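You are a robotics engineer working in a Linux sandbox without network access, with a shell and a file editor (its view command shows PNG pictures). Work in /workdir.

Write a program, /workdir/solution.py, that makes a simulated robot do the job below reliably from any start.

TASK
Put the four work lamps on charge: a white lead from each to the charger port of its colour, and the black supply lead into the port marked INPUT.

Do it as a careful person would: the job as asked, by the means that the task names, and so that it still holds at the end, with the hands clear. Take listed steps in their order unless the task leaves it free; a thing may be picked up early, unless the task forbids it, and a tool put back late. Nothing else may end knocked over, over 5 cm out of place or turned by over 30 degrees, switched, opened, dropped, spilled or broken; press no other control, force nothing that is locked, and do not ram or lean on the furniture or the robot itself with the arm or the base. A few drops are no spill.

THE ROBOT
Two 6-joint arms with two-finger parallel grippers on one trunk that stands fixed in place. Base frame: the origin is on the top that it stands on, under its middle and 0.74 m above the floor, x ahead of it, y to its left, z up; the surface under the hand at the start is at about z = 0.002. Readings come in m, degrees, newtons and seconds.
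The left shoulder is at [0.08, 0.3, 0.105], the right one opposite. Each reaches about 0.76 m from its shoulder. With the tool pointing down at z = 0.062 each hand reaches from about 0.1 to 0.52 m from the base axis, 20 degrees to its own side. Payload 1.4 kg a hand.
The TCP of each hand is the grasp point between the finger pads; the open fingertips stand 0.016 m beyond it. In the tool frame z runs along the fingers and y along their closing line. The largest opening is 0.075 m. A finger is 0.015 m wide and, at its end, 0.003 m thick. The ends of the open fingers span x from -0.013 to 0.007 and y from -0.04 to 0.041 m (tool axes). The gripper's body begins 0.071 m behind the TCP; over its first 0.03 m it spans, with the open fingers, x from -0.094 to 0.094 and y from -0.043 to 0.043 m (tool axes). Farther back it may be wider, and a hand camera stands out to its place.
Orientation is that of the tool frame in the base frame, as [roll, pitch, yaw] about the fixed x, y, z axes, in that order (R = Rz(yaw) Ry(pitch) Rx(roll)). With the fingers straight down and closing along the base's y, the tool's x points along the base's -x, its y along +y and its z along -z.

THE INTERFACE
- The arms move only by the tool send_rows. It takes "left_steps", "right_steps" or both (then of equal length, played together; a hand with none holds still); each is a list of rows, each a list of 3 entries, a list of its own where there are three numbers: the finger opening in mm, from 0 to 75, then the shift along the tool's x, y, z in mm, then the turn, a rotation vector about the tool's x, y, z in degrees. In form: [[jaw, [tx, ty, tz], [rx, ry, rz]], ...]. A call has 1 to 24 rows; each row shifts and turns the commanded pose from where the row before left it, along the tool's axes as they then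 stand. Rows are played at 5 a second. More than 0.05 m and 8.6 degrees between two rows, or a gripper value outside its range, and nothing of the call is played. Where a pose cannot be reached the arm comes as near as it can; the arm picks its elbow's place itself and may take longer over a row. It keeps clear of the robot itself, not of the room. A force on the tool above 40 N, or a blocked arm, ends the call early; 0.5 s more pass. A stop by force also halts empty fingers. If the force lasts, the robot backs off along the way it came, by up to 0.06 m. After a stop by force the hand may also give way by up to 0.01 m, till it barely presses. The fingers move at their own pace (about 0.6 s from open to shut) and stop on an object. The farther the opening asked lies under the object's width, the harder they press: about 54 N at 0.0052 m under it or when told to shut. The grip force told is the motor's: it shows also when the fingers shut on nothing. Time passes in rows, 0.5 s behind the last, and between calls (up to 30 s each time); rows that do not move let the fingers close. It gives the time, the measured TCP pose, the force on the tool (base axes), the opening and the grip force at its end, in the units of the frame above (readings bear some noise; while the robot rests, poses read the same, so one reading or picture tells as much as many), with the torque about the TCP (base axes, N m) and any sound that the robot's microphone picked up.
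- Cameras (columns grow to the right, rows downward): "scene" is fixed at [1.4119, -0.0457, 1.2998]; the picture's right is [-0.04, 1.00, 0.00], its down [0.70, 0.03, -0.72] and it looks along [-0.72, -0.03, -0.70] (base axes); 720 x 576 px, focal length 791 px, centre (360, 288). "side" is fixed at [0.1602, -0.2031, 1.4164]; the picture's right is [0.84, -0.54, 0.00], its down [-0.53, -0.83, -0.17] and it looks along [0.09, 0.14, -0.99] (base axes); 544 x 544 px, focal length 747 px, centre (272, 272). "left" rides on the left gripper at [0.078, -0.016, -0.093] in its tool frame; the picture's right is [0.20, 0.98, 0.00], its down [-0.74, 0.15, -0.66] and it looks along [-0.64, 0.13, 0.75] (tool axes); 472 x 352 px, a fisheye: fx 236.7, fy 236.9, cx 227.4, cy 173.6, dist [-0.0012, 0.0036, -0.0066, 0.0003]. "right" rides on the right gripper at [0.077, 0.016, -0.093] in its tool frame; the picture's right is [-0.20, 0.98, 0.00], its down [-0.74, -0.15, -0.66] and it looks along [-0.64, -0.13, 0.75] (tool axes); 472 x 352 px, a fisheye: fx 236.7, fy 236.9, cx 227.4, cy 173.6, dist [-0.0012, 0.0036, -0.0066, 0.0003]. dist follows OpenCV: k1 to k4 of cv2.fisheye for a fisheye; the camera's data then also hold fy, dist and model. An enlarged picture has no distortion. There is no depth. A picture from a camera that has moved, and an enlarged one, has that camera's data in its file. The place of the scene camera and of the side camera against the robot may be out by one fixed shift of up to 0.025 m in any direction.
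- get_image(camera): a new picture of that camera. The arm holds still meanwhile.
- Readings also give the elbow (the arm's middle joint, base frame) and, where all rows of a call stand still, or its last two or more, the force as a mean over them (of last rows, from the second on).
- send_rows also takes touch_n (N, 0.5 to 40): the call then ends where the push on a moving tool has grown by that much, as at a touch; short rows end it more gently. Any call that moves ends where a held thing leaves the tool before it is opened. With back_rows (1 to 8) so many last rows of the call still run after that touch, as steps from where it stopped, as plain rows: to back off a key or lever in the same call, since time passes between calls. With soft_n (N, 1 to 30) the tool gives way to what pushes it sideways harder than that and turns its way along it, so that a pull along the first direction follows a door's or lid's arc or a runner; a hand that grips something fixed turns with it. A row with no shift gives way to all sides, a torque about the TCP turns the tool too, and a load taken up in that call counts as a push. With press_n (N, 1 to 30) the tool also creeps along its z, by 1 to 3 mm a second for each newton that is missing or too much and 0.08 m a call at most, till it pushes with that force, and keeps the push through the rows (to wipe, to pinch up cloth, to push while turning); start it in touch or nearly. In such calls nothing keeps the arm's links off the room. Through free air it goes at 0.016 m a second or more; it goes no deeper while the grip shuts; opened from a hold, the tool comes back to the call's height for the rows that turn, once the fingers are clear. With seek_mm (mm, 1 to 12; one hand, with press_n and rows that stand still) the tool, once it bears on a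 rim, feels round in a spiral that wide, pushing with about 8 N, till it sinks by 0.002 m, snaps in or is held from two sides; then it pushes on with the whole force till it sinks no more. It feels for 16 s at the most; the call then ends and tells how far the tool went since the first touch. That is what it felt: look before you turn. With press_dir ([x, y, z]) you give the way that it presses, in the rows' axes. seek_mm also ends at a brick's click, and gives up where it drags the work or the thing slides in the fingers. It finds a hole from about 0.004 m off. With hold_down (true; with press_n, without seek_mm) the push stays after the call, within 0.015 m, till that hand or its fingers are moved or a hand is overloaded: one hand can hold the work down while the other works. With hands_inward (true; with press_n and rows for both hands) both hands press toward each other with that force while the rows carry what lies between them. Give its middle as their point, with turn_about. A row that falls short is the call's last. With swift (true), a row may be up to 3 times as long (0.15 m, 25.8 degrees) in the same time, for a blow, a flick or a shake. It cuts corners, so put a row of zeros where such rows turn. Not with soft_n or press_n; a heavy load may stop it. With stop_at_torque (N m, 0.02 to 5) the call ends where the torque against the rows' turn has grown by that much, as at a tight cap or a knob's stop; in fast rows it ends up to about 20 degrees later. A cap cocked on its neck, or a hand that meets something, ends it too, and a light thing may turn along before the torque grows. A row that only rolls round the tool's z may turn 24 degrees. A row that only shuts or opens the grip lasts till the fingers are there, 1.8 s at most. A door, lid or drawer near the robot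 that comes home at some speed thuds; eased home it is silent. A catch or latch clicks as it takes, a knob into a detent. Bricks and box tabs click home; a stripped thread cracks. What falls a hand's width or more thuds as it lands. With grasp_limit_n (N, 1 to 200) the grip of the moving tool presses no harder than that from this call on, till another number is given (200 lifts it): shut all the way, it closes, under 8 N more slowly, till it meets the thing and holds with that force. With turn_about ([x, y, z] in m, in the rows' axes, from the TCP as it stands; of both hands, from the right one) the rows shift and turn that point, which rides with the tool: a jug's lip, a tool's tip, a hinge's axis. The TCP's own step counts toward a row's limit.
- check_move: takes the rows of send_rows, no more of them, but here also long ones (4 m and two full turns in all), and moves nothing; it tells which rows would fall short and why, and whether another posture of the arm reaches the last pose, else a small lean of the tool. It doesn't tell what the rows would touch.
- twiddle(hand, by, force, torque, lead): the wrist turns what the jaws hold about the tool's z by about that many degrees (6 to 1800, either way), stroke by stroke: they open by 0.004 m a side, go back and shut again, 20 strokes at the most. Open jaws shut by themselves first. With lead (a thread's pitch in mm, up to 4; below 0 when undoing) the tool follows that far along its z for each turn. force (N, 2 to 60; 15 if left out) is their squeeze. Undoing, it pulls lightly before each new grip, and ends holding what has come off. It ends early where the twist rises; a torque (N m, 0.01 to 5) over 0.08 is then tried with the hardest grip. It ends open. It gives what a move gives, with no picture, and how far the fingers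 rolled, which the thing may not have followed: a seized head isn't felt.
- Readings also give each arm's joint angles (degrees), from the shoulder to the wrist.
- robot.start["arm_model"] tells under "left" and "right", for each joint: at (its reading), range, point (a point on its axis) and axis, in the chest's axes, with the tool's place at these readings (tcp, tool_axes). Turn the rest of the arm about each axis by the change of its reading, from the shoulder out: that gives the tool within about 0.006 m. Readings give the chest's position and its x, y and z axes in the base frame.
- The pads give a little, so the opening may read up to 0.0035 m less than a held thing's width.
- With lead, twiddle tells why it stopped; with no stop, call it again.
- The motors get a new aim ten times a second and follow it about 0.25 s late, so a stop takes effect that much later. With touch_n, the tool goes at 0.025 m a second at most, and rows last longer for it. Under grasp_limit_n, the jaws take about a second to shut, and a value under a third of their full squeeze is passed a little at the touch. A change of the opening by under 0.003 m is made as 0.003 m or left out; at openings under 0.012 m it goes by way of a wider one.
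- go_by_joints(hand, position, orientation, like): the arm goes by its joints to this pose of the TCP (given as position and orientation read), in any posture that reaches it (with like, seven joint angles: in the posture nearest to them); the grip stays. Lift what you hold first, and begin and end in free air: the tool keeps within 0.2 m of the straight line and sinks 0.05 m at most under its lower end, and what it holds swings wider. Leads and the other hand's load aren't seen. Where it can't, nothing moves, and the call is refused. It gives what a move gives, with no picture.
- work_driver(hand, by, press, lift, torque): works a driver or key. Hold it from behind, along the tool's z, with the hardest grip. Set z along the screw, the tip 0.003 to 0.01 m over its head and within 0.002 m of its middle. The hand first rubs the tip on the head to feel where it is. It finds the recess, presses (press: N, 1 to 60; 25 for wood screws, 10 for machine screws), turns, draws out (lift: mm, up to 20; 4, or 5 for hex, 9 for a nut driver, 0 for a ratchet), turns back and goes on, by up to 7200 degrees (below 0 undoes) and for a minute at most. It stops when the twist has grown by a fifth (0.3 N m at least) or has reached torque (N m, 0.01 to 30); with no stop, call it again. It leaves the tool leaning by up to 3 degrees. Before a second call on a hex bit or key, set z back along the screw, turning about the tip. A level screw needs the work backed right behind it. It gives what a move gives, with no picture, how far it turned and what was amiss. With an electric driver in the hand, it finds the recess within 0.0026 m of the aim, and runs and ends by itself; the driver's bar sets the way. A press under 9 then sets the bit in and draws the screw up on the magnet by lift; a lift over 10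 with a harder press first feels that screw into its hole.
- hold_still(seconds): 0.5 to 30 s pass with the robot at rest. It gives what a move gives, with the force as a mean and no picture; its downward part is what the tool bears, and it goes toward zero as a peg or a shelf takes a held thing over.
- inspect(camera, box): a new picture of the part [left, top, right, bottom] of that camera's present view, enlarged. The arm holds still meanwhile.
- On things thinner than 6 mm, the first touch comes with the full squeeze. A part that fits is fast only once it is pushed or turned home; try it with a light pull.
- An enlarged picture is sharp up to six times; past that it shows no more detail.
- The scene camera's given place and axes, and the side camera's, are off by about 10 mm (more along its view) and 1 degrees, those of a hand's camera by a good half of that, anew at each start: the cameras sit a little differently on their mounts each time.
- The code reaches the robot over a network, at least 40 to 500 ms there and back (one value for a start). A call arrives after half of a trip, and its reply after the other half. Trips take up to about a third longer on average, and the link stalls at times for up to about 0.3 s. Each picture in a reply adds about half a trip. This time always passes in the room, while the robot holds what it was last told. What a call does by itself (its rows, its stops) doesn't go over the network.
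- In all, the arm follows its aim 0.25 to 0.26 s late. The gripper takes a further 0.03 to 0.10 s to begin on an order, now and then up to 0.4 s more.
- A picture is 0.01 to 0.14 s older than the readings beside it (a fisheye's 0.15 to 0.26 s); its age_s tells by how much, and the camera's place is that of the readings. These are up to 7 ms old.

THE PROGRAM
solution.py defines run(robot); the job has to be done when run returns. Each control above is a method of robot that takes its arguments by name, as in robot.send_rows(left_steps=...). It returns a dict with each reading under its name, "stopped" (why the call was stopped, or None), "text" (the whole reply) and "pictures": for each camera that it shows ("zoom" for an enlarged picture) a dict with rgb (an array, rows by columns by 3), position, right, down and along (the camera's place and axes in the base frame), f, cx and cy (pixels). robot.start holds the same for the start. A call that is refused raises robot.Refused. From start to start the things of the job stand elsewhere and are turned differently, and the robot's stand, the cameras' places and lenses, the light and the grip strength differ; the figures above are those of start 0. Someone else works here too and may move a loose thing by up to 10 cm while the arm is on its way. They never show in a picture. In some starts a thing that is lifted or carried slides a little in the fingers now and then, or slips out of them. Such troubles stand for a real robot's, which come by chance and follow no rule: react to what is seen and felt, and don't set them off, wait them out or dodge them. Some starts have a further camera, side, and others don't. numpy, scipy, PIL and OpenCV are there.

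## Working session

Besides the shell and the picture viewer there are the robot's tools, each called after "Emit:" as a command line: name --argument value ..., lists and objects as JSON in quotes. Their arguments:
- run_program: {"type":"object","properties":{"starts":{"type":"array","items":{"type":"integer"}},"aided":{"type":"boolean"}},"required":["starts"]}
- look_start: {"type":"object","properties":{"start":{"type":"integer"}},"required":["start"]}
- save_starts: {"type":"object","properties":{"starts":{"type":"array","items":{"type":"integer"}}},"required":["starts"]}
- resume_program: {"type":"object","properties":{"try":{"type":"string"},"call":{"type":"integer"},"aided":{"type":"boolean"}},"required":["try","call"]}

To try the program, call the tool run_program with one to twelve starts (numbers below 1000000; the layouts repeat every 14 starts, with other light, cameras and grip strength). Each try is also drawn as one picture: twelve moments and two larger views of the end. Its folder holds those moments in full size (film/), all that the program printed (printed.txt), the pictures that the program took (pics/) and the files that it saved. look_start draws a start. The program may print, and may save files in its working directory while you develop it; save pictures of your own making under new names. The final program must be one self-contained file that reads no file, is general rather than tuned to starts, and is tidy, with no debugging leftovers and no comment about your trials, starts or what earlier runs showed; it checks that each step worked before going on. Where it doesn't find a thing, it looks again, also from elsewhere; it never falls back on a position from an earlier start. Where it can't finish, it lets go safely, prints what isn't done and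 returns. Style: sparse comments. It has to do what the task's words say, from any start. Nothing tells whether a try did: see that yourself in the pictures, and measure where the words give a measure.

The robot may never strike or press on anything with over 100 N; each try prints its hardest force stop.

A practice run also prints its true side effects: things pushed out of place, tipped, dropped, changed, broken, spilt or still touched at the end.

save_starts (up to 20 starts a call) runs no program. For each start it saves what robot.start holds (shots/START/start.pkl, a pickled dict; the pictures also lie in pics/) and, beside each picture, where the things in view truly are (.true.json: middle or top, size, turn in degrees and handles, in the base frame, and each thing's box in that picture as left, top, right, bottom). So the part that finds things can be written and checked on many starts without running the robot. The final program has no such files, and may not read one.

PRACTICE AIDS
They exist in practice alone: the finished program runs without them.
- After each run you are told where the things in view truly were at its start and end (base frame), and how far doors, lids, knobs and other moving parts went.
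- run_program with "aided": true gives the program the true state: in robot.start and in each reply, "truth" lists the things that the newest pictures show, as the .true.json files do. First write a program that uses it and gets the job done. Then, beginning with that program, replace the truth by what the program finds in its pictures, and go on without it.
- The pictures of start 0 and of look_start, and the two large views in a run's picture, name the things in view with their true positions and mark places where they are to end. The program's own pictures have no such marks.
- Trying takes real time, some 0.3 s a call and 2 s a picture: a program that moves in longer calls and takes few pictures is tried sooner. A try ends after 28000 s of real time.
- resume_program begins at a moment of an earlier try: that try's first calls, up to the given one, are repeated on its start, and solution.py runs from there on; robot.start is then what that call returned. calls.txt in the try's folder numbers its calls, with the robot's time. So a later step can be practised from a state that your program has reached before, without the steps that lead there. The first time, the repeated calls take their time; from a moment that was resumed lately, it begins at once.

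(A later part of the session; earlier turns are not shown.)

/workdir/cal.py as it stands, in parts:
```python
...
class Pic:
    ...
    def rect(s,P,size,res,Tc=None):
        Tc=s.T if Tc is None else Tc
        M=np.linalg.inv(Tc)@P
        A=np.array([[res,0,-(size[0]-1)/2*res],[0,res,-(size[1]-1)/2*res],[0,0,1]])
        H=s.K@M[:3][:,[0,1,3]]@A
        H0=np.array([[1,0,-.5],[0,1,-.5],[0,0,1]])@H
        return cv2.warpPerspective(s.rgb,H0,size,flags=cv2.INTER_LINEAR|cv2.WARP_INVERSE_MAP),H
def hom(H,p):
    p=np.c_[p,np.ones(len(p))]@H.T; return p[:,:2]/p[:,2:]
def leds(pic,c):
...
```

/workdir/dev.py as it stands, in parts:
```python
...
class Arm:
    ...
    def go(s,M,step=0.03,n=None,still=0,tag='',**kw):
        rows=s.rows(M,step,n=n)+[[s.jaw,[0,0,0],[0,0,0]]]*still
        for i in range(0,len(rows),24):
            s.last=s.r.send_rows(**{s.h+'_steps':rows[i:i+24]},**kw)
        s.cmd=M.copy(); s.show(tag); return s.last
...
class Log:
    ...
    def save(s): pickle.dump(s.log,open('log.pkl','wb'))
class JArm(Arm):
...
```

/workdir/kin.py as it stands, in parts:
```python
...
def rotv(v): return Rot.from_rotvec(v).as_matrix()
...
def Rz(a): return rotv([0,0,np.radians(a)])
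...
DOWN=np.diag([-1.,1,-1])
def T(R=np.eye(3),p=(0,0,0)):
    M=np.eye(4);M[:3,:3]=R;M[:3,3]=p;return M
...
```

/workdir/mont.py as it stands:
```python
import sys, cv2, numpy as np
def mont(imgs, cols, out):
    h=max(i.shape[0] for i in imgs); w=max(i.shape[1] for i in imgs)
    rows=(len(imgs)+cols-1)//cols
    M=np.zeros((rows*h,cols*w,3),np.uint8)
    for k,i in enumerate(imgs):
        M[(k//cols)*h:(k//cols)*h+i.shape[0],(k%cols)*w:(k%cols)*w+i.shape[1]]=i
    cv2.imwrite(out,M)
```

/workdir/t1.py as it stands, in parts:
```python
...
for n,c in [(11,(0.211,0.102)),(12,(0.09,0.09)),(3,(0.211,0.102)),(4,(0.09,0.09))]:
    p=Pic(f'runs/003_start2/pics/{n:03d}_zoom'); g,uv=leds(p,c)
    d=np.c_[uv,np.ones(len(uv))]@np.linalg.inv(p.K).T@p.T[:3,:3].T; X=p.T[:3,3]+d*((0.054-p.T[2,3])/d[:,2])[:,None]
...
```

View /workdir/v/a.png

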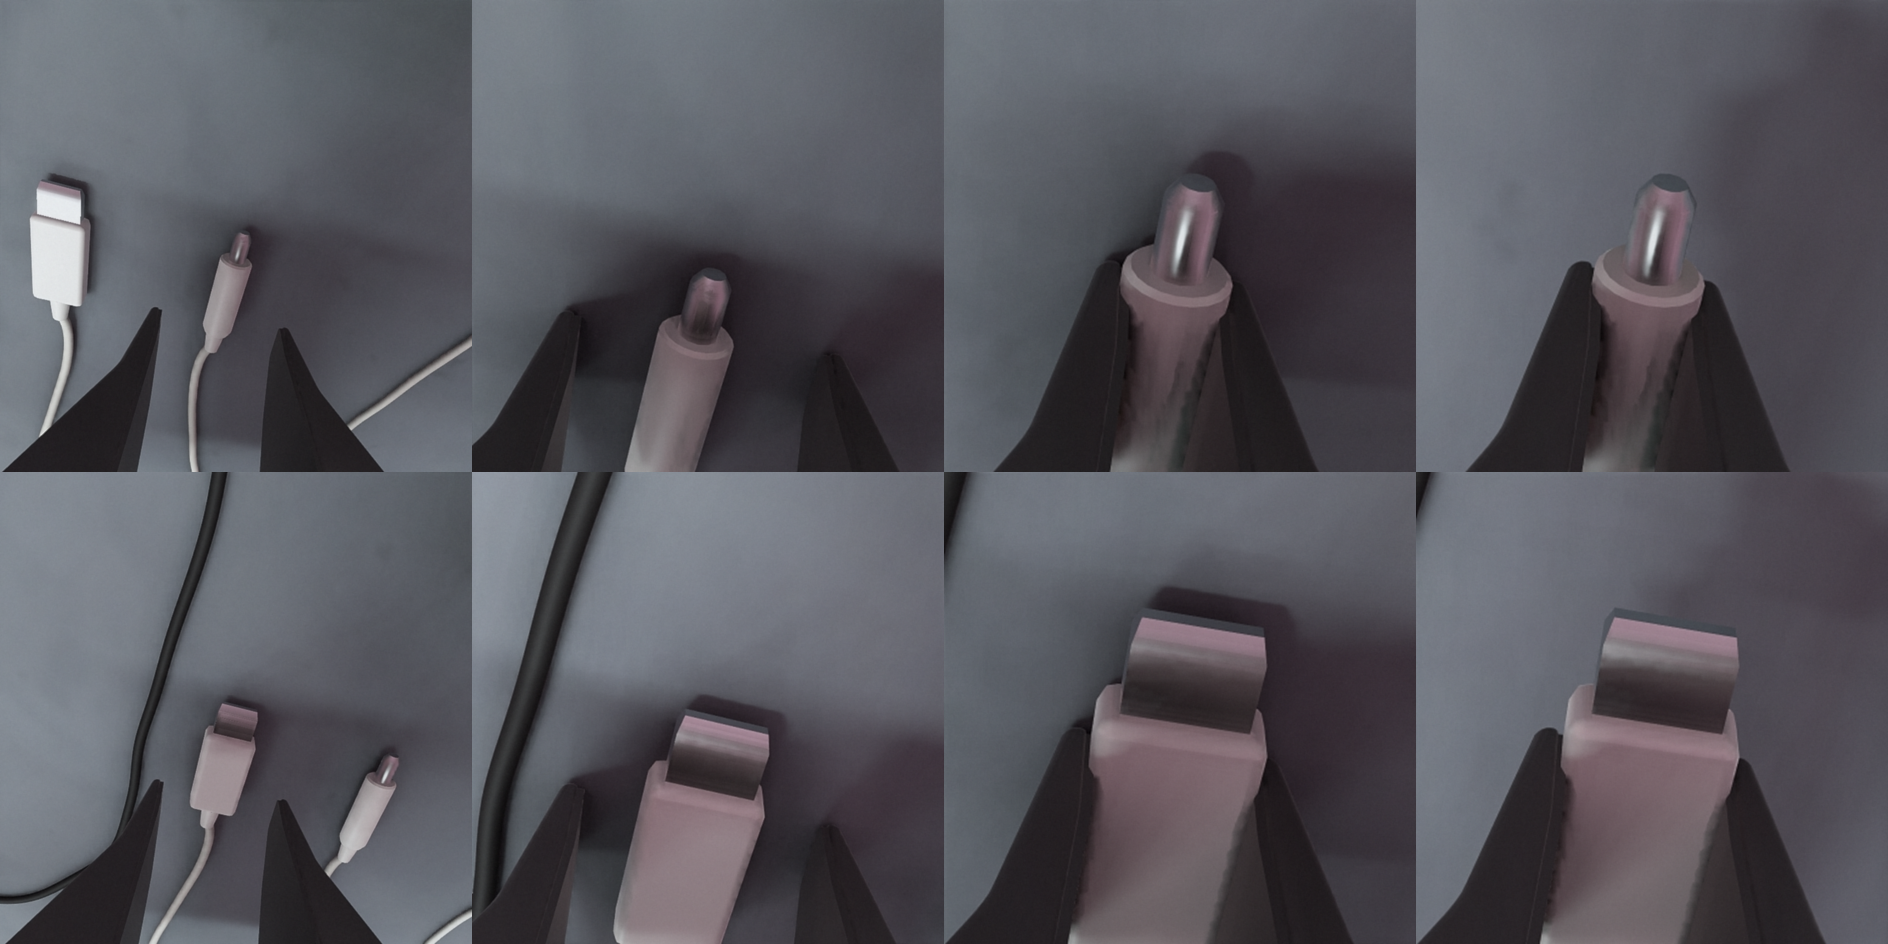

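```bash
cd /workdir; cat > solution.py <<'E'
import sys; sys.path.insert(0,'/workdir')
from dev import *
def proj(c,p):
    d=np.array(p)-c['position']; z=d@c['along']
    return np.array([c['cx']+c['f']*(d@c['right'])/z, c['cy']+c['f']*(d@c['down'])/z])
def run(robot):
    robot=Log(robot)
    S=robot.start['pictures']
    a=JArm(robot,'left'); b=JArm(robot,'right')
    b.go(T(Rz(-40)@DOWN,(0.33,-0.52,0.13)))
    a.go(T(Rz(40)@DOWN,(0.33,0.52,0.13)))
    for cam in ['scene','side']:
        c=S[cam]; H,W=c['rgb'].shape[:2]
        for p in [(0.21,-0.35,0.04),(0.21,-0.255,0.04),(0.2,-0.15,0.03),(0.2,-0.07,0.03),(0.21,0.09,0.04),(0.21,0.19,0.04),(0.16,0.02,0.03),(0.16,0.25,0.03),(0.3,-0.1,0)]:
            u,v=proj(c,p)
            w=W/9; h=H/9
            bx=[max(0,int(u-w)),max(0,int(v-h)),min(W,int(u+w)),min(H,int(v+h))]
            robot.inspect(camera=cam,box=bx)
    a.go(T(DOWN,(0.25,0.14,0.1)))
    b.go(T(DOWN,(0.25,-0.3,0.1)))
    for h in ('left','right'):
        robot.get_image(camera=h)
    robot.save()
E
```

```text
(no output)
```

Emit:
run_program --starts '[1,8,12]'

```text
start 1: the program ran to its end; ended at 16 s after 24 calls; force stops 0; side effects: none; picture: runs/007_start1/film.png
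truly, at the start (base frame, m): white lead middle [0.456, -0.355, 0.004]; white flat plug middle [0.348, -0.374, 0.007], turned 115.0 degrees; white round plug middle [0.37, -0.423, 0.007], turned 115.0 degrees; white lead middle [0.411, -0.257, 0.004]; white flat plug middle [0.303, -0.268, 0.007], turned 110.0 degrees; white round plug middle [0.321, -0.319, 0.007], turned 110.0 degrees; white lead middle [0.502, 0.06, 0.001]; white flat plug middle [0.395, 0.037, 0.007], turned 88.0 degrees; white round plug middle [0.397, 0.091, 0.007], turned 88.0 degrees; white lead middle [0.395, 0.246, 0.004]; white flat plug middle [0.3, 0.193, 0.007], turned 105.0 degrees; white round plug middle [0.286, 0.245, 0.007], turned 105.0 degrees; black supply lead middle [0.353, -0.036, 0.004]; black round plug middle [0.321, -0.144, 0.007], turned 91.0 degrees; lantern deck middle [0.382, 0.468, 0.028], turned 82.0 degrees; yellow work lamp middle [0.208, -0.271, 0.028], turned 95.0 degrees
truly, at the end (base frame, m): white lead middle [0.456, -0.355, 0.004]; white flat plug middle [0.348, -0.374, 0.007], turned 115.0 degrees; white round plug middle [0.37, -0.423, 0.007], turned 115.0 degrees; white lead middle [0.411, -0.257, 0.004]; white flat plug middle [0.303, -0.268, 0.007], turned 110.0 degrees; white round plug middle [0.321, -0.319, 0.007], turned 110.0 degrees; white lead middle [0.502, 0.06, 0.001]; white flat plug middle [0.395, 0.037, 0.007], turned 88.0 degrees; white round plug middle [0.397, 0.091, 0.007], turned 88.0 degrees; white lead middle [0.395, 0.246, 0.004]; white flat plug middle [0.3, 0.193, 0.007], turned 105.0 degrees; white round plug middle [0.286, 0.245, 0.007], turned 105.0 degrees; black supply lead middle [0.353, -0.036, 0.004]; black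 round plug middle [0.321, -0.144, 0.007], turned 91.0 degrees; yellow work lamp middle [0.208, -0.271, 0.028], turned 95.0 degrees; blue work lamp middle [0.19, 0.194, 0.028], turned 86.0 degrees
           t=2.3 cmd [ 330. -520.  130.] err [-0.9  3.2  1. ] [-0.37 -0.6   0.7 ] F [-7.0, 4.6, -3.4] q [-39.0, 26.0, 0.0, 71.0, 82.3, 89.9, 0.4] 0.0749 
           t=4.6 cmd [330. 520. 130.] err [-1.   1.4  0.4] [ 0.51 -0.61 -0.4 ] F [-5.1, -3.3, -3.7] q [-39.5, 26.7, 0.0, 70.1, 82.4, 90.0, 0.1] 0.0749 
           t=13.5 cmd [250. 140. 100.] err [-6.9  6.1 -2.9] [-0.09  0.9  -1.  ] F [-3.9, 2.1, -2.6] q [33.9, 1.6, 0.0, 109.5, 69.6, 89.5, 32.9] 0.0749 
           t=15.8 cmd [ 250. -300.  100.] err [ 0.9  1.1 -1.5] [0.59 1.   0.69] F [4.4, -0.5, 1.1] q [0.0, -6.9, 0.0, 117.2, 70.6, 89.4, -0.7] 0.0749

start 8: the program ran to its end; ended at 22 s after 24 calls; force stops 0; side effects: none; picture: runs/007_start8/film.png
truly, at the start (base frame, m): white lead middle [0.455, -0.302, 0.004]; white flat plug middle [0.348, -0.324, 0.007], turned 116.0 degrees; white round plug middle [0.372, -0.373, 0.007], turned 116.0 degrees; white lead middle [0.388, -0.166, 0.004]; white flat plug middle [0.279, -0.167, 0.007], turned 105.0 degrees; white round plug middle [0.292, -0.22, 0.007], turned 105.0 degrees; white lead middle [0.432, 0.063, 0.004]; white flat plug middle [0.327, 0.092, 0.007], turned 61.0 degrees; white round plug middle [0.353, 0.139, 0.007], turned 61.0 degrees; white lead middle [0.391, 0.208, 0.004]; white flat plug middle [0.286, 0.178, 0.007], turned 91.0 degrees; white round plug middle [0.285, 0.232, 0.007], turned 91.0 degrees; black supply lead middle [0.348, -0.029, 0.004]; black round plug middle [0.298, -0.103, 0.007], turned 83.0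 degrees; lantern deck middle [0.382, 0.468, 0.028], turned 82.0 degrees; led board middle [0.211, 0.382, 0.043], turned 90.0 degrees
truly, at the end (base frame, m): white lead middle [0.455, -0.302, 0.004]; white flat plug middle [0.348, -0.324, 0.007], turned 116.0 degrees; white round plug middle [0.372, -0.373, 0.007], turned 116.0 degrees; white lead middle [0.388, -0.166, 0.004]; white flat plug middle [0.279, -0.167, 0.007], turned 105.0 degrees; white round plug middle [0.292, -0.22, 0.007], turned 105.0 degrees; white lead middle [0.432, 0.063, 0.004]; white flat plug middle [0.327, 0.092, 0.007], turned 61.0 degrees; white round plug middle [0.353, 0.139, 0.007], turned 61.0 degrees; white lead middle [0.391, 0.208, 0.004]; white flat plug middle [0.286, 0.178, 0.007], turned 91.0 degrees; white round plug middle [0.285, 0.232, 0.007], turned 91.0 degrees; black supply lead middle [0.348, -0.029, 0.004]; black round plug middle [0.298, -0.103, 0.007], turned 83.0 degrees; yellow work lamp middle [0.205, -0.264, 0.028], turned 82.0 degrees; blue work lamp middle [0.202, 0.21, 0.028], turned 92.0 degrees
           t=2.4 cmd [ 330. -520.  130.] err [-2.   1.7 -1.5] [-0.36 -0.74  0.7 ] F [-6.3, 5.2, -3.3] q [-39.2, 26.0, 0.0, 71.7, 81.5, 89.8, 0.1] 0.0751 
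           t=5.0 cmd [330. 520. 130.] err [-1.1 -0.9  2.6] [ 0.7  -0.85 -0.6 ] F [-7.1, -4.5, -4.3] q [-39.2, 26.1, 0.0, 70.5, 82.3, 90.0, 0.2] 0.0751 
           t=18.5 cmd [250. 140. 100.] err [-6.4  1.9 -0.6] [-0.2  0.7 -0.6] F [-4.3, 3.3, -1.9] q [34.6, 1.9, 0.0, 108.6, 69.9, 89.5, 34.0] 0.0751 
           t=20.9 cmd [ 250. -300.  100.] err [ 2.  -0.7  2.6] [0.4 0.7 0.6] F [3.7, -0.8, 1.3] q [-0.4, -7.0, 0.0, 116.4, 71.3, 89.6, -1.0] 0.0751

start 12: the program ran to its end; ended at 16 s after 24 calls; force stops 0; side effects: none; picture: runs/007_start12/film.png
truly, at the start (base frame, m): white lead middle [0.467, -0.361, 0.004]; white flat plug middle [0.359, -0.351, 0.007], turned 99.0 degrees; white round plug middle [0.367, -0.404, 0.007], turned 99.0 degrees; white lead middle [0.451, -0.24, 0.004]; white flat plug middle [0.348, -0.204, 0.007], turned 85.0 degrees; white round plug middle [0.343, -0.258, 0.007], turned 85.0 degrees; white lead middle [0.46, 0.005, 0.004]; white flat plug middle [0.352, -0.008, 0.007], turned 83.0 degrees; white round plug middle [0.358, 0.046, 0.007], turned 83.0 degrees; white lead middle [0.46, 0.17, 0.004]; white flat plug middle [0.351, 0.158, 0.007], turned 82.0 degrees; white round plug middle [0.359, 0.212, 0.007], turned 82.0 degrees; black supply lead middle [0.34, -0.03, 0.005]; black round plug middle [0.274, -0.091, 0.007], turned 94.0 degrees; lantern deck middle [0.382, 0.468, 0.028], turned 82.0 degrees; yellow work lamp middle [0.188, -0.252, 0.028], turned 96.0 degrees
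truly, at the end (base frame, m): white lead middle [0.467, -0.361, 0.004]; white flat plug middle [0.359, -0.351, 0.007], turned 99.0 degrees; white round plug middle [0.367, -0.404, 0.007], turned 99.0 degrees; white lead middle [0.451, -0.24, 0.004]; white flat plug middle [0.348, -0.204, 0.007], turned 85.0 degrees; white round plug middle [0.343, -0.258, 0.007], turned 85.0 degrees; white lead middle [0.46, 0.005, 0.004]; white flat plug middle [0.352, -0.008, 0.007], turned 83.0 degrees; white round plug middle [0.358, 0.046, 0.007], turned 83.0 degrees; white lead middle [0.46, 0.17, 0.004]; white flat plug middle [0.351, 0.158, 0.007], turned 82.0 degrees; white round plug middle [0.359, 0.212, 0.007], turned 82.0 degrees; black supply lead middle [0.34, -0.03, 0.005]; black round plug middle [0.274, -0.091, 0.007], turned 94.0 degrees; green work lamp middle [0.196, 0.094, 0.028], turned 78.0 degrees; yellow work lamp middle [0.188, -0.252, 0.028], turned 96.0 degrees
           t=2.3 cmd [ 330. -520.  130.] err [-2.5 -1.   1.6] [-0.79 -0.78 -0.2 ] F [-5.3, 5.0, -3.5] q [-39.6, 26.1, 0.0, 70.8, 82.0, 90.2, 0.6] 0.0751 
           t=4.6 cmd [330. 520. 130.] err [-0.8 -0.8  2.3] [ 0.77 -0.92  0.1 ] F [-6.6, -4.7, -3.0] q [-39.2, 26.0, 0.0, 70.6, 82.2, 90.1, 0.9] 0.0751 
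           t=12.7 cmd [250. 140. 100.] err [-4.6  2.2 -0.6] [-0.19  0.9  -1.1 ] F [-3.2, 2.5, -1.1] q [34.2, 2.4, 0.0, 108.2, 70.0, 89.3, 33.2] 0.0751 
           t=15.0 cmd [ 250. -300.  100.] err [-0.1 -2.9 -2.1] [0.5 0.7 0.5] F [4.8, -1.2, 2.3] q [-0.9, -7.3, 0.0, 117.7, 70.3, 89.5, -1.5] 0.0751
```

```bash
cd /workdir; python3 -c "
from mont import *
import glob
Z=sorted(glob.glob('runs/007_start8/pics/*zoom.png')); print(Z[0])
mont([cv2.imread(Z[n]) for n in (2,3,4,8)],2,'v/a.png')
"
```

```text
runs/007_start8/pics/003_zoom.png
```

View /workdir/v/a.png

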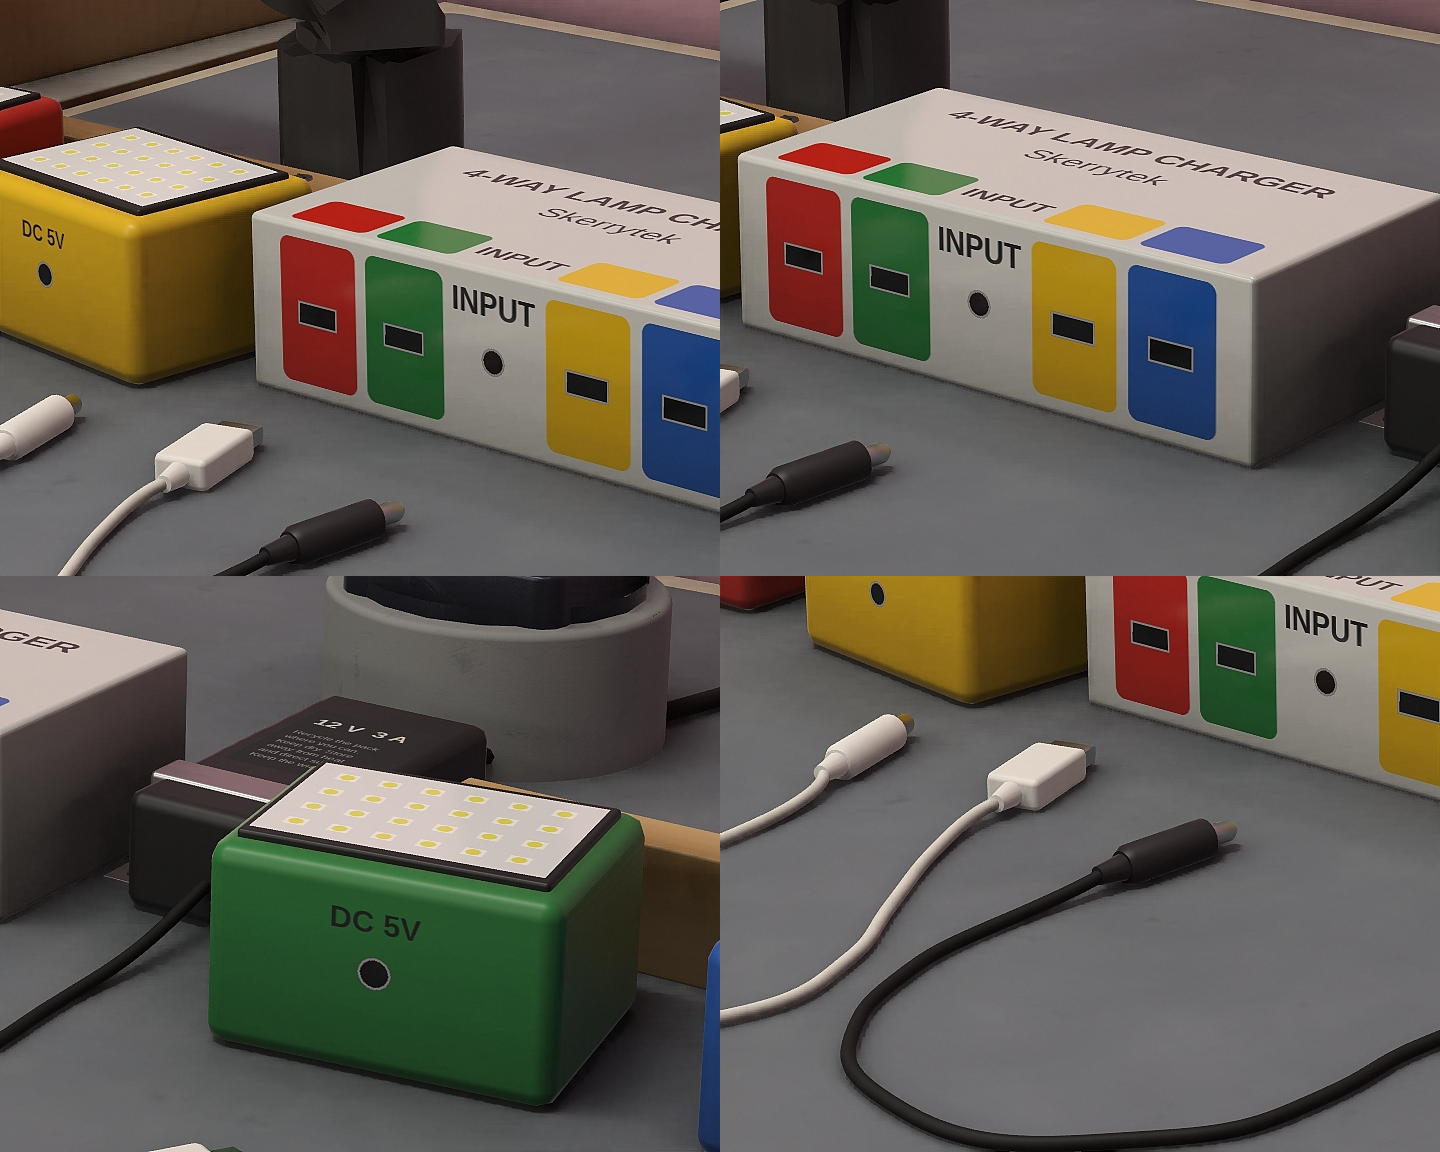

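```bash
cd /workdir; cat > t3.py <<'E'
from cal import *
import glob
truth={1:{1:(0.208,-0.271),5:(0.19,0.194)},8:{1:(0.205,-0.264),5:(0.202,0.21)},12:{1:(0.188,-0.252),4:(0.196,0.094)}}
guess={0:(0.21,-0.35),1:(0.21,-0.26),4:(0.2,0.09),5:(0.2,0.2)}
out={}
for st in (1,8,12):
    Z=sorted(glob.glob(f'runs/007_start{st}/pics/*zoom.png')); obs=[]
    P=[Pic(z[:-4]) for z in Z]
    for c in (0,1):
        for l in guess:
            try: g,uv=leds(P[c*9+l],guess[l])
            except Exception as e: print('fail',st,c,l); continue
            if len(g)==24: obs.append((c,l,g,uv,P[c*9+l]))
            else: print('part',st,c,l,len(g))
    ls=sorted({o[1] for o in obs})
    def unpack(x):
        C=[T(rotv(x[6*c:6*c+3])@P[9*c].T[:3,:3],P[9*c].T[:3,3]+x[6*c+3:6*c+6]) for c in (0,1)]
        return C,x[12:14],{l:x[14+3*i:17+3*i] for i,l in enumerate(ls)}
    def res(x):
        C,pit,L=unpack(x);r=[]
        for c,l,g,uv,p in obs:
            X=np.c_[g*pit,np.zeros(24)]@Rz(L[l][2]).T+[L[l][0],L[l][1],0.054]
            M=np.linalg.inv(C[c]); q=(X@M[:3,:3].T+M[:3,3])@p.K.T; r.append((q[:,:2]/q[:,2:]-uv).ravel())
        for l,t in truth[st].items(): r.append((L[l][:2]-t)*1000)
        return np.concatenate(r)
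    x0=np.r_[np.zeros(12),0.0112,0.0105,np.concatenate([np.r_[guess[l],0] for l in ls])]
    r=least_squares(res,x0,x_scale='jac'); C,pit,L=unpack(r.x)
    print(st,'rms',np.sqrt(np.mean(r.fun**2)),pit*1000,np.degrees(r.x[:3]),r.x[3:6]*1000,np.degrees(r.x[6:9]),r.x[9:12]*1000,{l:v*[1000,1000,1] for l,v in L.items()})
    out[st]=(C,L)
pickle.dump(out,open('camcal.pkl','wb'))
E
python3 t3.py
```

```text
part 1 0 0 16
part 1 0 4 20
part 1 1 0 20
1 rms 0.05492534777376883 [11.34 10.63] [-0.12  0.52  0.46] [-1.81 20.68  1.15] [-0.62  0.26 -0.38] [-5.89 11.8   7.31] {1: array([ 208.  , -271.  ,    5.19]), 4: array([196.48,  91.09,   0.09]), 5: array([190.  , 194.  ,  -4.44])}
part 8 0 1 20
8 rms 0.06658248530369779 [11.33 10.63] [-0.91 -0.06  0.19] [30.25  6.28  6.39] [-0.18  0.31  0.35] [16.1   2.42 10.11] {0: array([ 191.19, -387.22,    1.2 ]), 1: array([ 205., -264.,   -8.]), 4: array([209.9 ,  90.01,   8.99]), 5: array([202.  , 210.  ,   1.72])}
part 12 1 0 20
12 rms 0.0521237395746697 [11.33 10.62] [0.82 0.98 0.14] [-1.52  0.6   9.11] [0.15 0.27 0.18] [-8.11 15.46  7.71] {0: array([ 198.69, -384.45,    0.76]), 1: array([ 188.  , -252.  ,    5.61]), 4: array([196.  ,  94.  , -11.75]), 5: array([197.62, 213.38, -10.26])}
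```

```bash
cd /workdir; cat > t4.py <<'E'
from cal import *
import glob
cal=pickle.load(open('camcal.pkl','rb'))
def ray(p,C,uv): d=C[:3,:3]@np.linalg.inv(p.K)@np.r_[uv,1]; return C[:3,3],d/np.linalg.norm(d)
def tri(rs):
    A=sum(np.eye(3)-np.outer(d,d) for o,d in rs); b=sum((np.eye(3)-np.outer(d,d))@o for o,d in rs); X=np.linalg.solve(A,b)
    return X,max(np.linalg.norm(np.cross(X-o,d)) for o,d in rs)
def labels(p,C):
    im,H=p.rect(T(np.eye(3),(0.19,-0.11,0.048)),(700,1200),0.0002,C)
    hsv=cv2.cvtColor(im,cv2.COLOR_RGB2HSV); m=(hsv[...,1]>85)&(hsv[...,2]>40)
    m=cv2.morphologyEx(m.astype(np.uint8),cv2.MORPH_OPEN,np.ones((5,5)))
    n,l,st,ce=cv2.connectedComponentsWithStats(m); o={}
    for i in range(1,n):
        if 90<st[i,2]<125 and 115<st[i,3]<140 and st[i,4]>0.85*st[i,2]*st[i,3]:
            h=np.median(hsv[...,0][l==i]); c='r' if h<10 or h>170 else 'y' if h<35 else 'g' if h<90 else 'b'
            if c not in o or ce[i,0]<o[c][1][0]: o[c]=(hom(H,ce[i:i+1])[0],ce[i])
    return o
for st in (1,8,12):
    C,L=cal[st]; Z=sorted(glob.glob(f'runs/007_start{st}/pics/*zoom.png')); P=[Pic(z[:-4]) for z in Z]
    for l in (1,4,5):
        Tl=T(Rz(L[l][2]),(L[l][0],L[l][1],0.054)); p=P[l]
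        F=Tl@T(np.array([[0,0,1.],[1,0,0],[0,-1,0]]),(0.035,0,-0.026))
        im,H=p.rect(F,(300,200),0.0001,C[0]); g=im.max(2).astype(float)
        n,lab,s_,ce=cv2.connectedComponentsWithStats((cv2.GaussianBlur(im.astype(float).std(2)*3+g*0.5,(0,0),1.5)<35).astype(np.uint8))
        for i in range(1,n):
            if 50<s_[i,2]<75 and 50<s_[i,3]<75 and s_[i,4]>2000:
                o,d=ray(p,C[0],hom(H,ce[i:i+1])[0]); M=np.linalg.inv(Tl); o=M[:3,:3]@o+M[:3,3]; d=M[:3,:3]@d
                print(st,'lamp',l,'size',s_[i,2:4],'on x=35',(o+d*(0.035-o[0])/d[0])*1000,'dir',d)
    ob={}
    for k in (2,3,11,12):
        for c,(uv,ce) in labels(P[k],C[k//9]).items(): ob.setdefault(c,[]).append((k,ray(P[k],C[k//9],uv)))
    for c in 'rgyb':
        X,e=tri([r for k,r in ob.get(c,[])]); print(st,c,[k for k,r in ob[c]],X*1000,'%.2f'%(e*1000))
E
python3 t4.py
```

```text
1 lamp 1 size [62 56] on x=35 [ 35.    -0.33 -26.89] dir [-0.47 -0.33 -0.82]
1 lamp 4 size [63 60] on x=35 [ 35.    -0.03 -26.97] dir [-0.48 -0.02 -0.88]
1 lamp 5 size [62 56] on x=35 [ 35.     0.02 -26.97] dir [-0.49  0.04 -0.87]Traceback (most recent call last):
    m, n = a.shape[-2:]
    ^^^^
ValueError: not enough values to unpack (expected 2, got 0)

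During handling of the above exception, another exception occurred:

Traceback (most recent call last):
  File "/workdir/t4.py", line 33, in <module>
    X,e=tri([r for k,r in ob.get(c,[])]); print(st,c,[k for k,r in ob[c]],X*1000,'%.2f'%(e*1000))
        ~~~^^^^^^^^^^^^^^^^^^^^^^^^^^^^^
  File "/workdir/t4.py", line 6, in tri
    A=sum(np.eye(3)-np.outer(d,d) for o,d in rs); b=sum((np.eye(3)-np.outer(d,d))@o for o,d in rs); X=np.linalg.solve(A,b)
                                                                                                      ~~~~~~~~~~~~~~~^^^^^
numpy.linalg.LinAlgError: 0-dimensional array given. Array must be at least two-dimensional
```

```bash
cd /workdir; sed -i 's/90<st\[i,2\]<125 and 115<st\[i,3\]<140/85<st[i,2]<135 and 105<st[i,3]<160/' t4.py; sed -i "s/    for c in 'rgyb':/    for c in ob:/" t4.py; python3 t4.py
```

```text
1 lamp 1 size [62 56] on x=35 [ 35.    -0.33 -26.89] dir [-0.47 -0.33 -0.82]
1 lamp 4 size [63 60] on x=35 [ 35.    -0.03 -26.97] dir [-0.48 -0.02 -0.88]
1 lamp 5 size [62 56] on x=35 [ 35.     0.02 -26.97] dir [-0.49  0.04 -0.87]
1 r [2, 11] [ 206.8  -179.32   53.9 ] 0.03
1 g [2, 3, 11, 12] [ 206.68 -147.38   53.81] 0.02
1 y [2, 3, 11, 12] [206.7  -83.27  53.91] 0.02
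1 b [2, 3, 11, 12] [206.37 -51.94  53.36] 1.64
8 lamp 1 size [63 63] on x=35 [ 35.    -0.64 -26.36] dir [-0.54 -0.78 -0.3 ]
8 lamp 4 size [67 65] on x=35 [ 35.    -0.16 -26.33] dir [-0.87 -0.3  -0.38]
8 lamp 5 size [67 66] on x=35 [ 35.    -0.14 -26.34] dir [-0.87 -0.28 -0.4 ]
8 r [2, 3, 11] [ 206.54 -178.95   53.9 ] 0.02
8 g [2, 3, 11, 12] [ 206.64 -147.03   53.88] 0.13
8 y [2, 3, 11, 12] [206.64 -82.91  53.89] 0.01
8 b [3, 12] [206.7  -50.96  53.88] 0.01
12 lamp 1 size [63 56] on x=35 [ 35.    -0.05 -26.6 ] dir [-0.65 -0.06 -0.76]
12 lamp 4 size [61 57] on x=35 [ 35.    -0.06 -26.63] dir [-0.64 -0.06 -0.76]
12 lamp 5 size [60 54] on x=35 [ 35.     0.   -26.62] dir [-0.65  0.03 -0.76]
12 r [2, 3, 11] [ 206.46 -178.86   53.88] 0.02
12 g [2, 3, 11, 12] [ 206.56 -146.89   53.96] 0.03
12 y [2, 3, 11, 12] [206.62 -82.91  53.91] 0.03
12 b [2, 3, 11, 12] [206.65 -50.92  53.91] 0.03
```

```bash
cd /workdir; cat > t5.py <<'E'
from cal import *
import glob
from mont import mont
cal=pickle.load(open('camcal.pkl','rb'))
def ray(p,C,uv): d=C[:3,:3]@np.linalg.inv(p.K)@np.r_[uv,1]; return C[:3,3],d/np.linalg.norm(d)
def tri(rs):
    A=sum(np.eye(3)-np.outer(d,d) for o,d in rs); b=sum((np.eye(3)-np.outer(d,d))@o for o,d in rs); X=np.linalg.solve(A,b)
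    return X,max(np.linalg.norm(np.cross(X-o,d)) for o,d in rs)
O={1:(0.20672,-0.1153,0.05388),8:(0.20663,-0.11496,0.05389),12:(0.20656,-0.1149,0.05392)}
ims=[];obs={}
for st in (1,8,12):
    C,L=cal[st]; Z=sorted(glob.glob(f'runs/007_start{st}/pics/*zoom.png')); P=[Pic(z[:-4]) for z in Z]
    Tc=T(np.eye(3),O[st])
    for k in (2,3):
        F=Tc@T(np.array([[0,0,1.],[1,0,0],[0,-1,0]]),(0.016,0,-0.026))
        im,H=P[k].rect(F,(2000,600),0.0001,C[0])
        if st==8 and k==3: ims.append(im[:,:,::-1])
        g=cv2.GaussianBlur(im.astype(float).max(2),(0,0),1.5)
        n,lab,s_,ce=cv2.connectedComponentsWithStats((g<55).astype(np.uint8))
        for i in range(1,n):
            if 50<s_[i,2]<150 and 40<s_[i,3]<75 and s_[i,4]>2000 and abs(ce[i,1]-300)<50:
                o,d=ray(P[k],C[0],hom(H,ce[i:i+1])[0]); o=o-O[st]
                y=(o+d*(0.016-o[0])/d[0])[1]; y0=round(y/0.032)*0.032; o[1]-=y0
                obs.setdefault(0,[]).append((o,d)); print(st,k,y0,s_[i,2:4],(o+d*(0.016-o[0])/d[0])*1000,d)
    if st==8:
        im,H=P[12].rect(Tc@T(np.array([[0,1,0.],[1,0,0],[0,0,-1]]),(-0.025,0,0)),(2000,1000),0.0001,C[1]); ims.append(im[:,:,::-1])
X,e=tri(obs[0]);print(X*1000,e*1000)
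M=np.vstack(ims); cv2.imwrite('v/a.png',cv2.resize(M,None,fx=.6,fy=.6,interpolation=cv2.INTER_AREA)); cv2.imwrite('v/top.png',ims[1])
t=ims[1].astype(float)
sat=t.max(2)-t.min(2)
def cross(v,thr): i=np.nonzero(np.diff((v>thr).astype(int)))[0]; return i+(thr-v[i])/(v[i+1]-v[i])
for x in (680,1320,1640): v=sat[:,x-30:x+30].mean(1); print('x',(cross(v,(v[750]+v[550])/2)-499.5)*0.1-25)
for x in (680,1320,1640): v=sat[720:780].mean(0); print('y',(cross(v,(v[x]+v[1000])/2)-999.5)*0.1)
v=t[:,1000:1100].mean((1,2)); print(v[40:160:5]); print(v[870:960:3])
v=t[500:600].mean((0,2)); print(v[1850:1960:3])
E
python3 t5.py
```

```text
1 2 0.0 [62 58] [ 16.     0.9  -22.26] [-0.48 -0.23 -0.85]
1 2 0.032 [128  50] [ 16.     0.86 -22.14] [-0.48 -0.2  -0.85]
1 2 0.064 [128  48] [ 16.     0.73 -22.13] [-0.48 -0.17 -0.86]
1 2 -0.064 [128  48] [ 16.     1.23 -22.29] [-0.47 -0.29 -0.83]
1 2 -0.032 [129  49] [ 16.     1.07 -22.27] [-0.47 -0.26 -0.84]
1 3 0.0 [61 57] [ 16.     0.92 -22.25] [-0.48 -0.23 -0.85]
1 3 0.032 [129  49] [ 16.     0.87 -22.15] [-0.48 -0.2  -0.85]
1 3 -0.032 [128  49] [ 16.     1.1  -22.26] [-0.47 -0.26 -0.84]
1 3 0.064 [128  47] [ 16.     0.72 -22.13] [-0.48 -0.17 -0.86]
8 2 0.0 [66 63] [ 16.     1.71 -25.06] [-0.73 -0.6  -0.33]
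8 2 -0.064 [132  56] [ 16.     2.02 -25.  ] [-0.7  -0.64 -0.32]
8 2 -0.032 [133  56] [ 16.     1.92 -25.04] [-0.71 -0.62 -0.32]
8 2 0.032 [133  57] [ 16.     1.68 -25.05] [-0.74 -0.58 -0.34]
8 2 0.064 [131  56] [ 16.     1.48 -25.08] [-0.76 -0.56 -0.34]
8 3 0.0 [67 63] [ 16.     1.71 -25.06] [-0.73 -0.6  -0.33]
8 3 -0.064 [132  56] [ 16.     2.02 -24.99] [-0.7  -0.64 -0.32]
8 3 -0.032 [133  56] [ 16.     1.92 -25.04] [-0.71 -0.62 -0.32]
8 3 0.032 [133  56] [ 16.     1.68 -25.06] [-0.74 -0.58 -0.34]
8 3 0.064 [131  56] [ 16.     1.48 -25.09] [-0.76 -0.56 -0.34]
12 2 0.0 [63 58] [ 16.     0.07 -23.51] [-0.65 -0.04 -0.76]
12 2 -0.064 [128  51] [ 16.     0.21 -23.37] [-0.64 -0.08 -0.76]
12 2 -0.032 [129  53] [ 16.     0.15 -23.45] [-0.65 -0.06 -0.76]
12 2 0.032 [129  52] [ 16.    -0.03 -23.53] [-0.65 -0.03 -0.76]
12 2 0.064 [130  50] [ 16.    -0.09 -23.62] [-0.65 -0.01 -0.76]
12 3 0.0 [61 59] [ 16.     0.05 -23.54] [-0.65 -0.04 -0.76]
12 3 -0.064 [129  51] [ 16.     0.31 -23.37] [-0.64 -0.08 -0.76]
12 3 -0.032 [127  53] [ 16.     0.22 -23.44] [-0.65 -0.06 -0.76]
12 3 0.032 [131  53] [ 16.     0.01 -23.56] [-0.65 -0.03 -0.76]
12 3 0.064 [127  50] [ 16.    -0.04 -23.62] [-0.65 -0.01 -0.76]
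[ 13.83  -0.06 -26.04] 0.11302304583636073
x [-9.93  9.84]
x [-9.87  9.92]
x [-9.82  9.94]
y [-53.32 -49.56 -46.04 -17.89  17.59  46.54  49.8   78.29]
y [-53.18 -50.01  17.96  46.14  50.3   77.76]
y [-53.26 -49.76 -45.68 -18.26  17.75  46.35  49.99  78.1 ]
[183.91 184.29 183.77 183.61 183.75 183.85 184.03 184.02 183.91 183.93 184.03 183.91 184.01 183.75 184.01 183.74 183.74 184.03 183.72 184.37 184.11 186.87 158.88 128.76]
[194.79 203.9  198.03 187.01 165.24  88.4   81.01  87.08  87.26  87.09  87.14  86.96  86.97  87.46  87.85  87.94  87.93  88.3   88.34  88.36  88.54  88.74  89.33  89.82  90.12  90.4   90.63  90.89
  90.6   90.97]
[184.71 184.95 184.92 184.77 184.53 184.46 184.52 184.69 184.61 185.13 186.7  179.63 170.68 163.79 154.81 143.28 106.56  66.64  68.96  68.81  68.98  67.21  62.16  60.53  56.6   53.48  50.49  47.34
  46.37  46.98  44.23  40.9   37.42  38.71  40.8   40.18  40.48]
```

View /workdir/v/a.png

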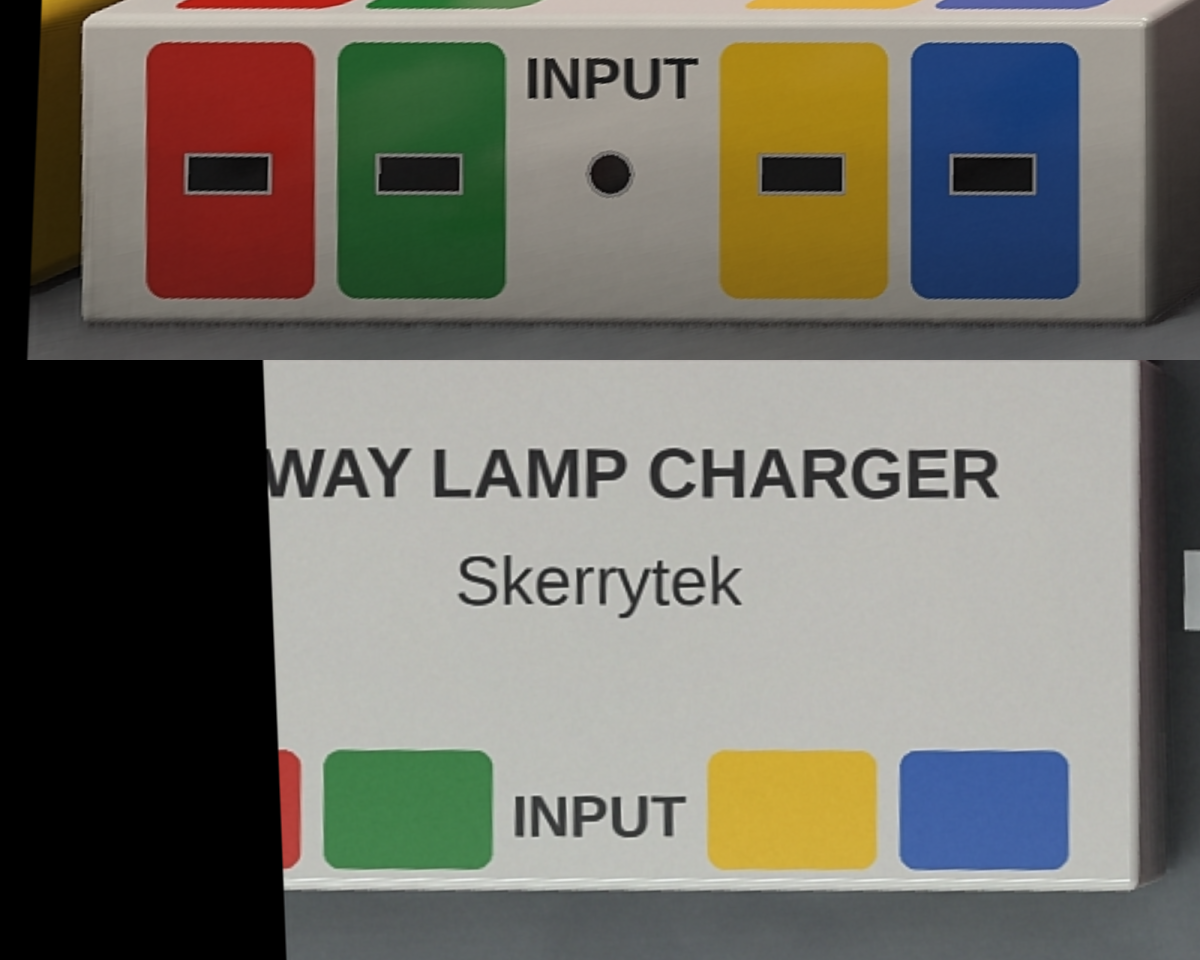

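```bash
cd /workdir; cat > t6.py <<'E'
from cal import *
from mont import mont
P={n:Pic(f'runs/003_start2/pics/{n:03d}_zoom') for n in range(1,17)}
obs=[(l,*leds(P[n],c),P[n]) for l,(n,c) in enumerate([(11,(0.211,0.102)),(12,(0.09,0.09))])]
def un(x): return T(rotv(x[:3])@P[11].T[:3,:3],P[11].T[:3,3]+x[3:6])
def res(x):
    C=un(x);L=[(0.211,0.102,-1),x[6:9]];r=[]
    for l,g,uv,p in obs:
        X=np.c_[g*[0.011333,0.010625],np.zeros(24)]@Rz(L[l][2]).T+[L[l][0],L[l][1],0.0541]
        M=np.linalg.inv(C); q=(X@M[:3,:3].T+M[:3,3])@p.K.T; r.append((q[:,:2]/q[:,2:]-uv).ravel())
    r.append(x[:2]*3);return np.concatenate(r)
r=least_squares(res,np.r_[np.zeros(6),0.08,0.12,30],x_scale='jac');print(r.x[:6]*1000,r.x[6:]);C=un(r.x)
ims=[]
for n,c,yaw in [(13,(0.351,0.04),2),(13,(0.348,0.094),2),(14,(0.273,0.203),-11),(14,(0.283,0.256),-11)]:
    im,H=P[n].rect(T(Rz(yaw+180),(c[0],c[1],0.007)),(700,300),0.0001,C)
    for k in range(0,700,50): im[:12,k]=(255,0,0);cv2.putText(im,str(k//10),(k,25),0,.4,(255,255,0))
    for k in range(0,300,50): im[k,:12]=(255,0,0)
    ims.append(im[:,:,::-1])
mont(ims,2,'v/a.png')
E
python3 t6.py
```

```text
[-2.14  6.91 -0.81 -7.84 20.13 25.48] [ 0.08  0.12 29.78]
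```

View /workdir/v/a.png

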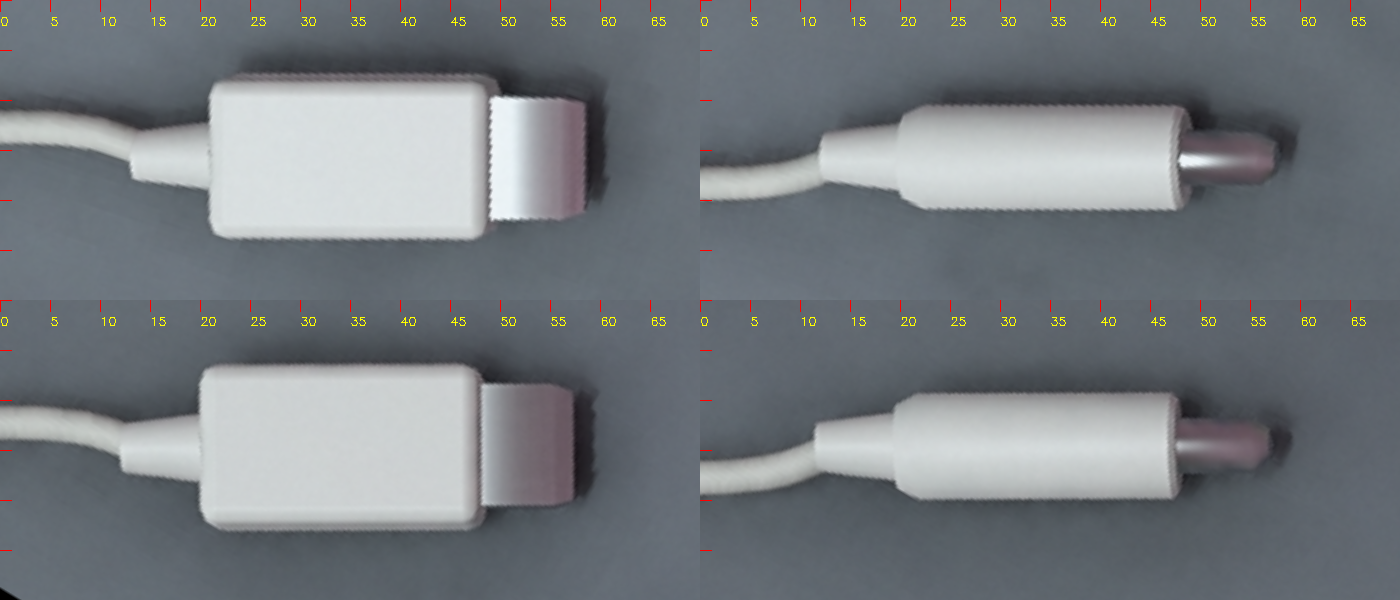

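```bash
cd /workdir; cat > solution.py <<'E'
import sys; sys.path.insert(0,'/workdir')
from dev import *
def run(robot):
    robot=Log(robot)
    a=JArm(robot,'left'); b=JArm(robot,'right')
    a.go(T(DOWN,(0.33,0.16,0.07))); b.go(T(DOWN,(0.33,-0.16,0.07)))
    for jaw in (75,44,14,0):
        robot.send_rows(left_steps=[[jaw,[0,0,0],[0,0,0]]]*3,right_steps=[[jaw,[0,0,0],[0,0,0]]]*3)
        for h in ('left','right'):
            robot.inspect(camera=h,box=[145,110,315,170])
    for h in ('left','right'):
        robot.inspect(camera=h,box=[190,110,270,190])
    robot.save()
E
python3 -c "
from mont import *
ims=[cv2.resize(cv2.imread(f'shots/{s}/pics/000_left.png')[100:200,130:340],None,fx=2,fy=2) for s in range(14)]
mont(ims,4,'v/a.png')
"; cat shots/*/pics/000_left.json | sed 's/}/\n/g' | cut -c120-
```

```text
6331, 0.1296, -0.7631], "f": 236.7, "cx": 227.4, "cy": 173.6, "fy": 236.9, "dist": [-0.0012, 0.0036, -0.0066, 0.0003], "model": "fisheye", "age_s": 0.182
0.6334, 0.1292, -0.7629], "f": 236.7, "cx": 227.4, "cy": 173.6, "fy": 236.9, "dist": [-0.0012, 0.0036, -0.0066, 0.0003], "model": "fisheye", "age_s": 0.212
.6323, 0.1278, -0.7641], "f": 236.7, "cx": 227.4, "cy": 173.6, "fy": 236.9, "dist": [-0.0012, 0.0036, -0.0066, 0.0003], "model": "fisheye", "age_s": 0.161
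[0.6345, 0.1239, -0.763], "f": 236.7, "cx": 227.4, "cy": 173.6, "fy": 236.9, "dist": [-0.0012, 0.0036, -0.0066, 0.0003], "model": "fisheye", "age_s": 0.187
[0.6349, 0.1257, -0.7623], "f": 236.7, "cx": 227.4, "cy": 173.6, "fy": 236.9, "dist": [-0.0012, 0.0036, -0.0066, 0.0003], "model": "fisheye", "age_s": 0.229
0.6321, 0.1295, -0.764], "f": 236.7, "cx": 227.4, "cy": 173.6, "fy": 236.9, "dist": [-0.0012, 0.0036, -0.0066, 0.0003], "model": "fisheye", "age_s": 0.184
[0.6348, 0.131, -0.7615], "f": 236.7, "cx": 227.4, "cy": 173.6, "fy": 236.9, "dist": [-0.0012, 0.0036, -0.0066, 0.0003], "model": "fisheye", "age_s": 0.199
0.6326, 0.1264, -0.7641], "f": 236.7, "cx": 227.4, "cy": 173.6, "fy": 236.9, "dist": [-0.0012, 0.0036, -0.0066, 0.0003], "model": "fisheye", "age_s": 0.153
0.6321, 0.1272, -0.7645], "f": 236.7, "cx": 227.4, "cy": 173.6, "fy": 236.9, "dist": [-0.0012, 0.0036, -0.0066, 0.0003], "model": "fisheye", "age_s": 0.158
.6337, 0.1313, -0.7624], "f": 236.7, "cx": 227.4, "cy": 173.6, "fy": 236.9, "dist": [-0.0012, 0.0036, -0.0066, 0.0003], "model": "fisheye", "age_s": 0.223
[0.6329, 0.1283, -0.7636], "f": 236.7, "cx": 227.4, "cy": 173.6, "fy": 236.9, "dist": [-0.0012, 0.0036, -0.0066, 0.0003], "model": "fisheye", "age_s": 0.185
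[0.634, 0.1273, -0.7628], "f": 236.7, "cx": 227.4, "cy": 173.6, "fy": 236.9, "dist": [-0.0012, 0.0036, -0.0066, 0.0003], "model": "fisheye", "age_s": 0.169
.6326, 0.1285, -0.7637], "f": 236.7, "cx": 227.4, "cy": 173.6, "fy": 236.9, "dist": [-0.0012, 0.0036, -0.0066, 0.0003], "model": "fisheye", "age_s": 0.199
0.6333, 0.1275, -0.7634], "f": 236.7, "cx": 227.4, "cy": 173.6, "fy": 236.9, "dist": [-0.0012, 0.0036, -0.0066, 0.0003], "model": "fisheye", "age_s": 0.173
```

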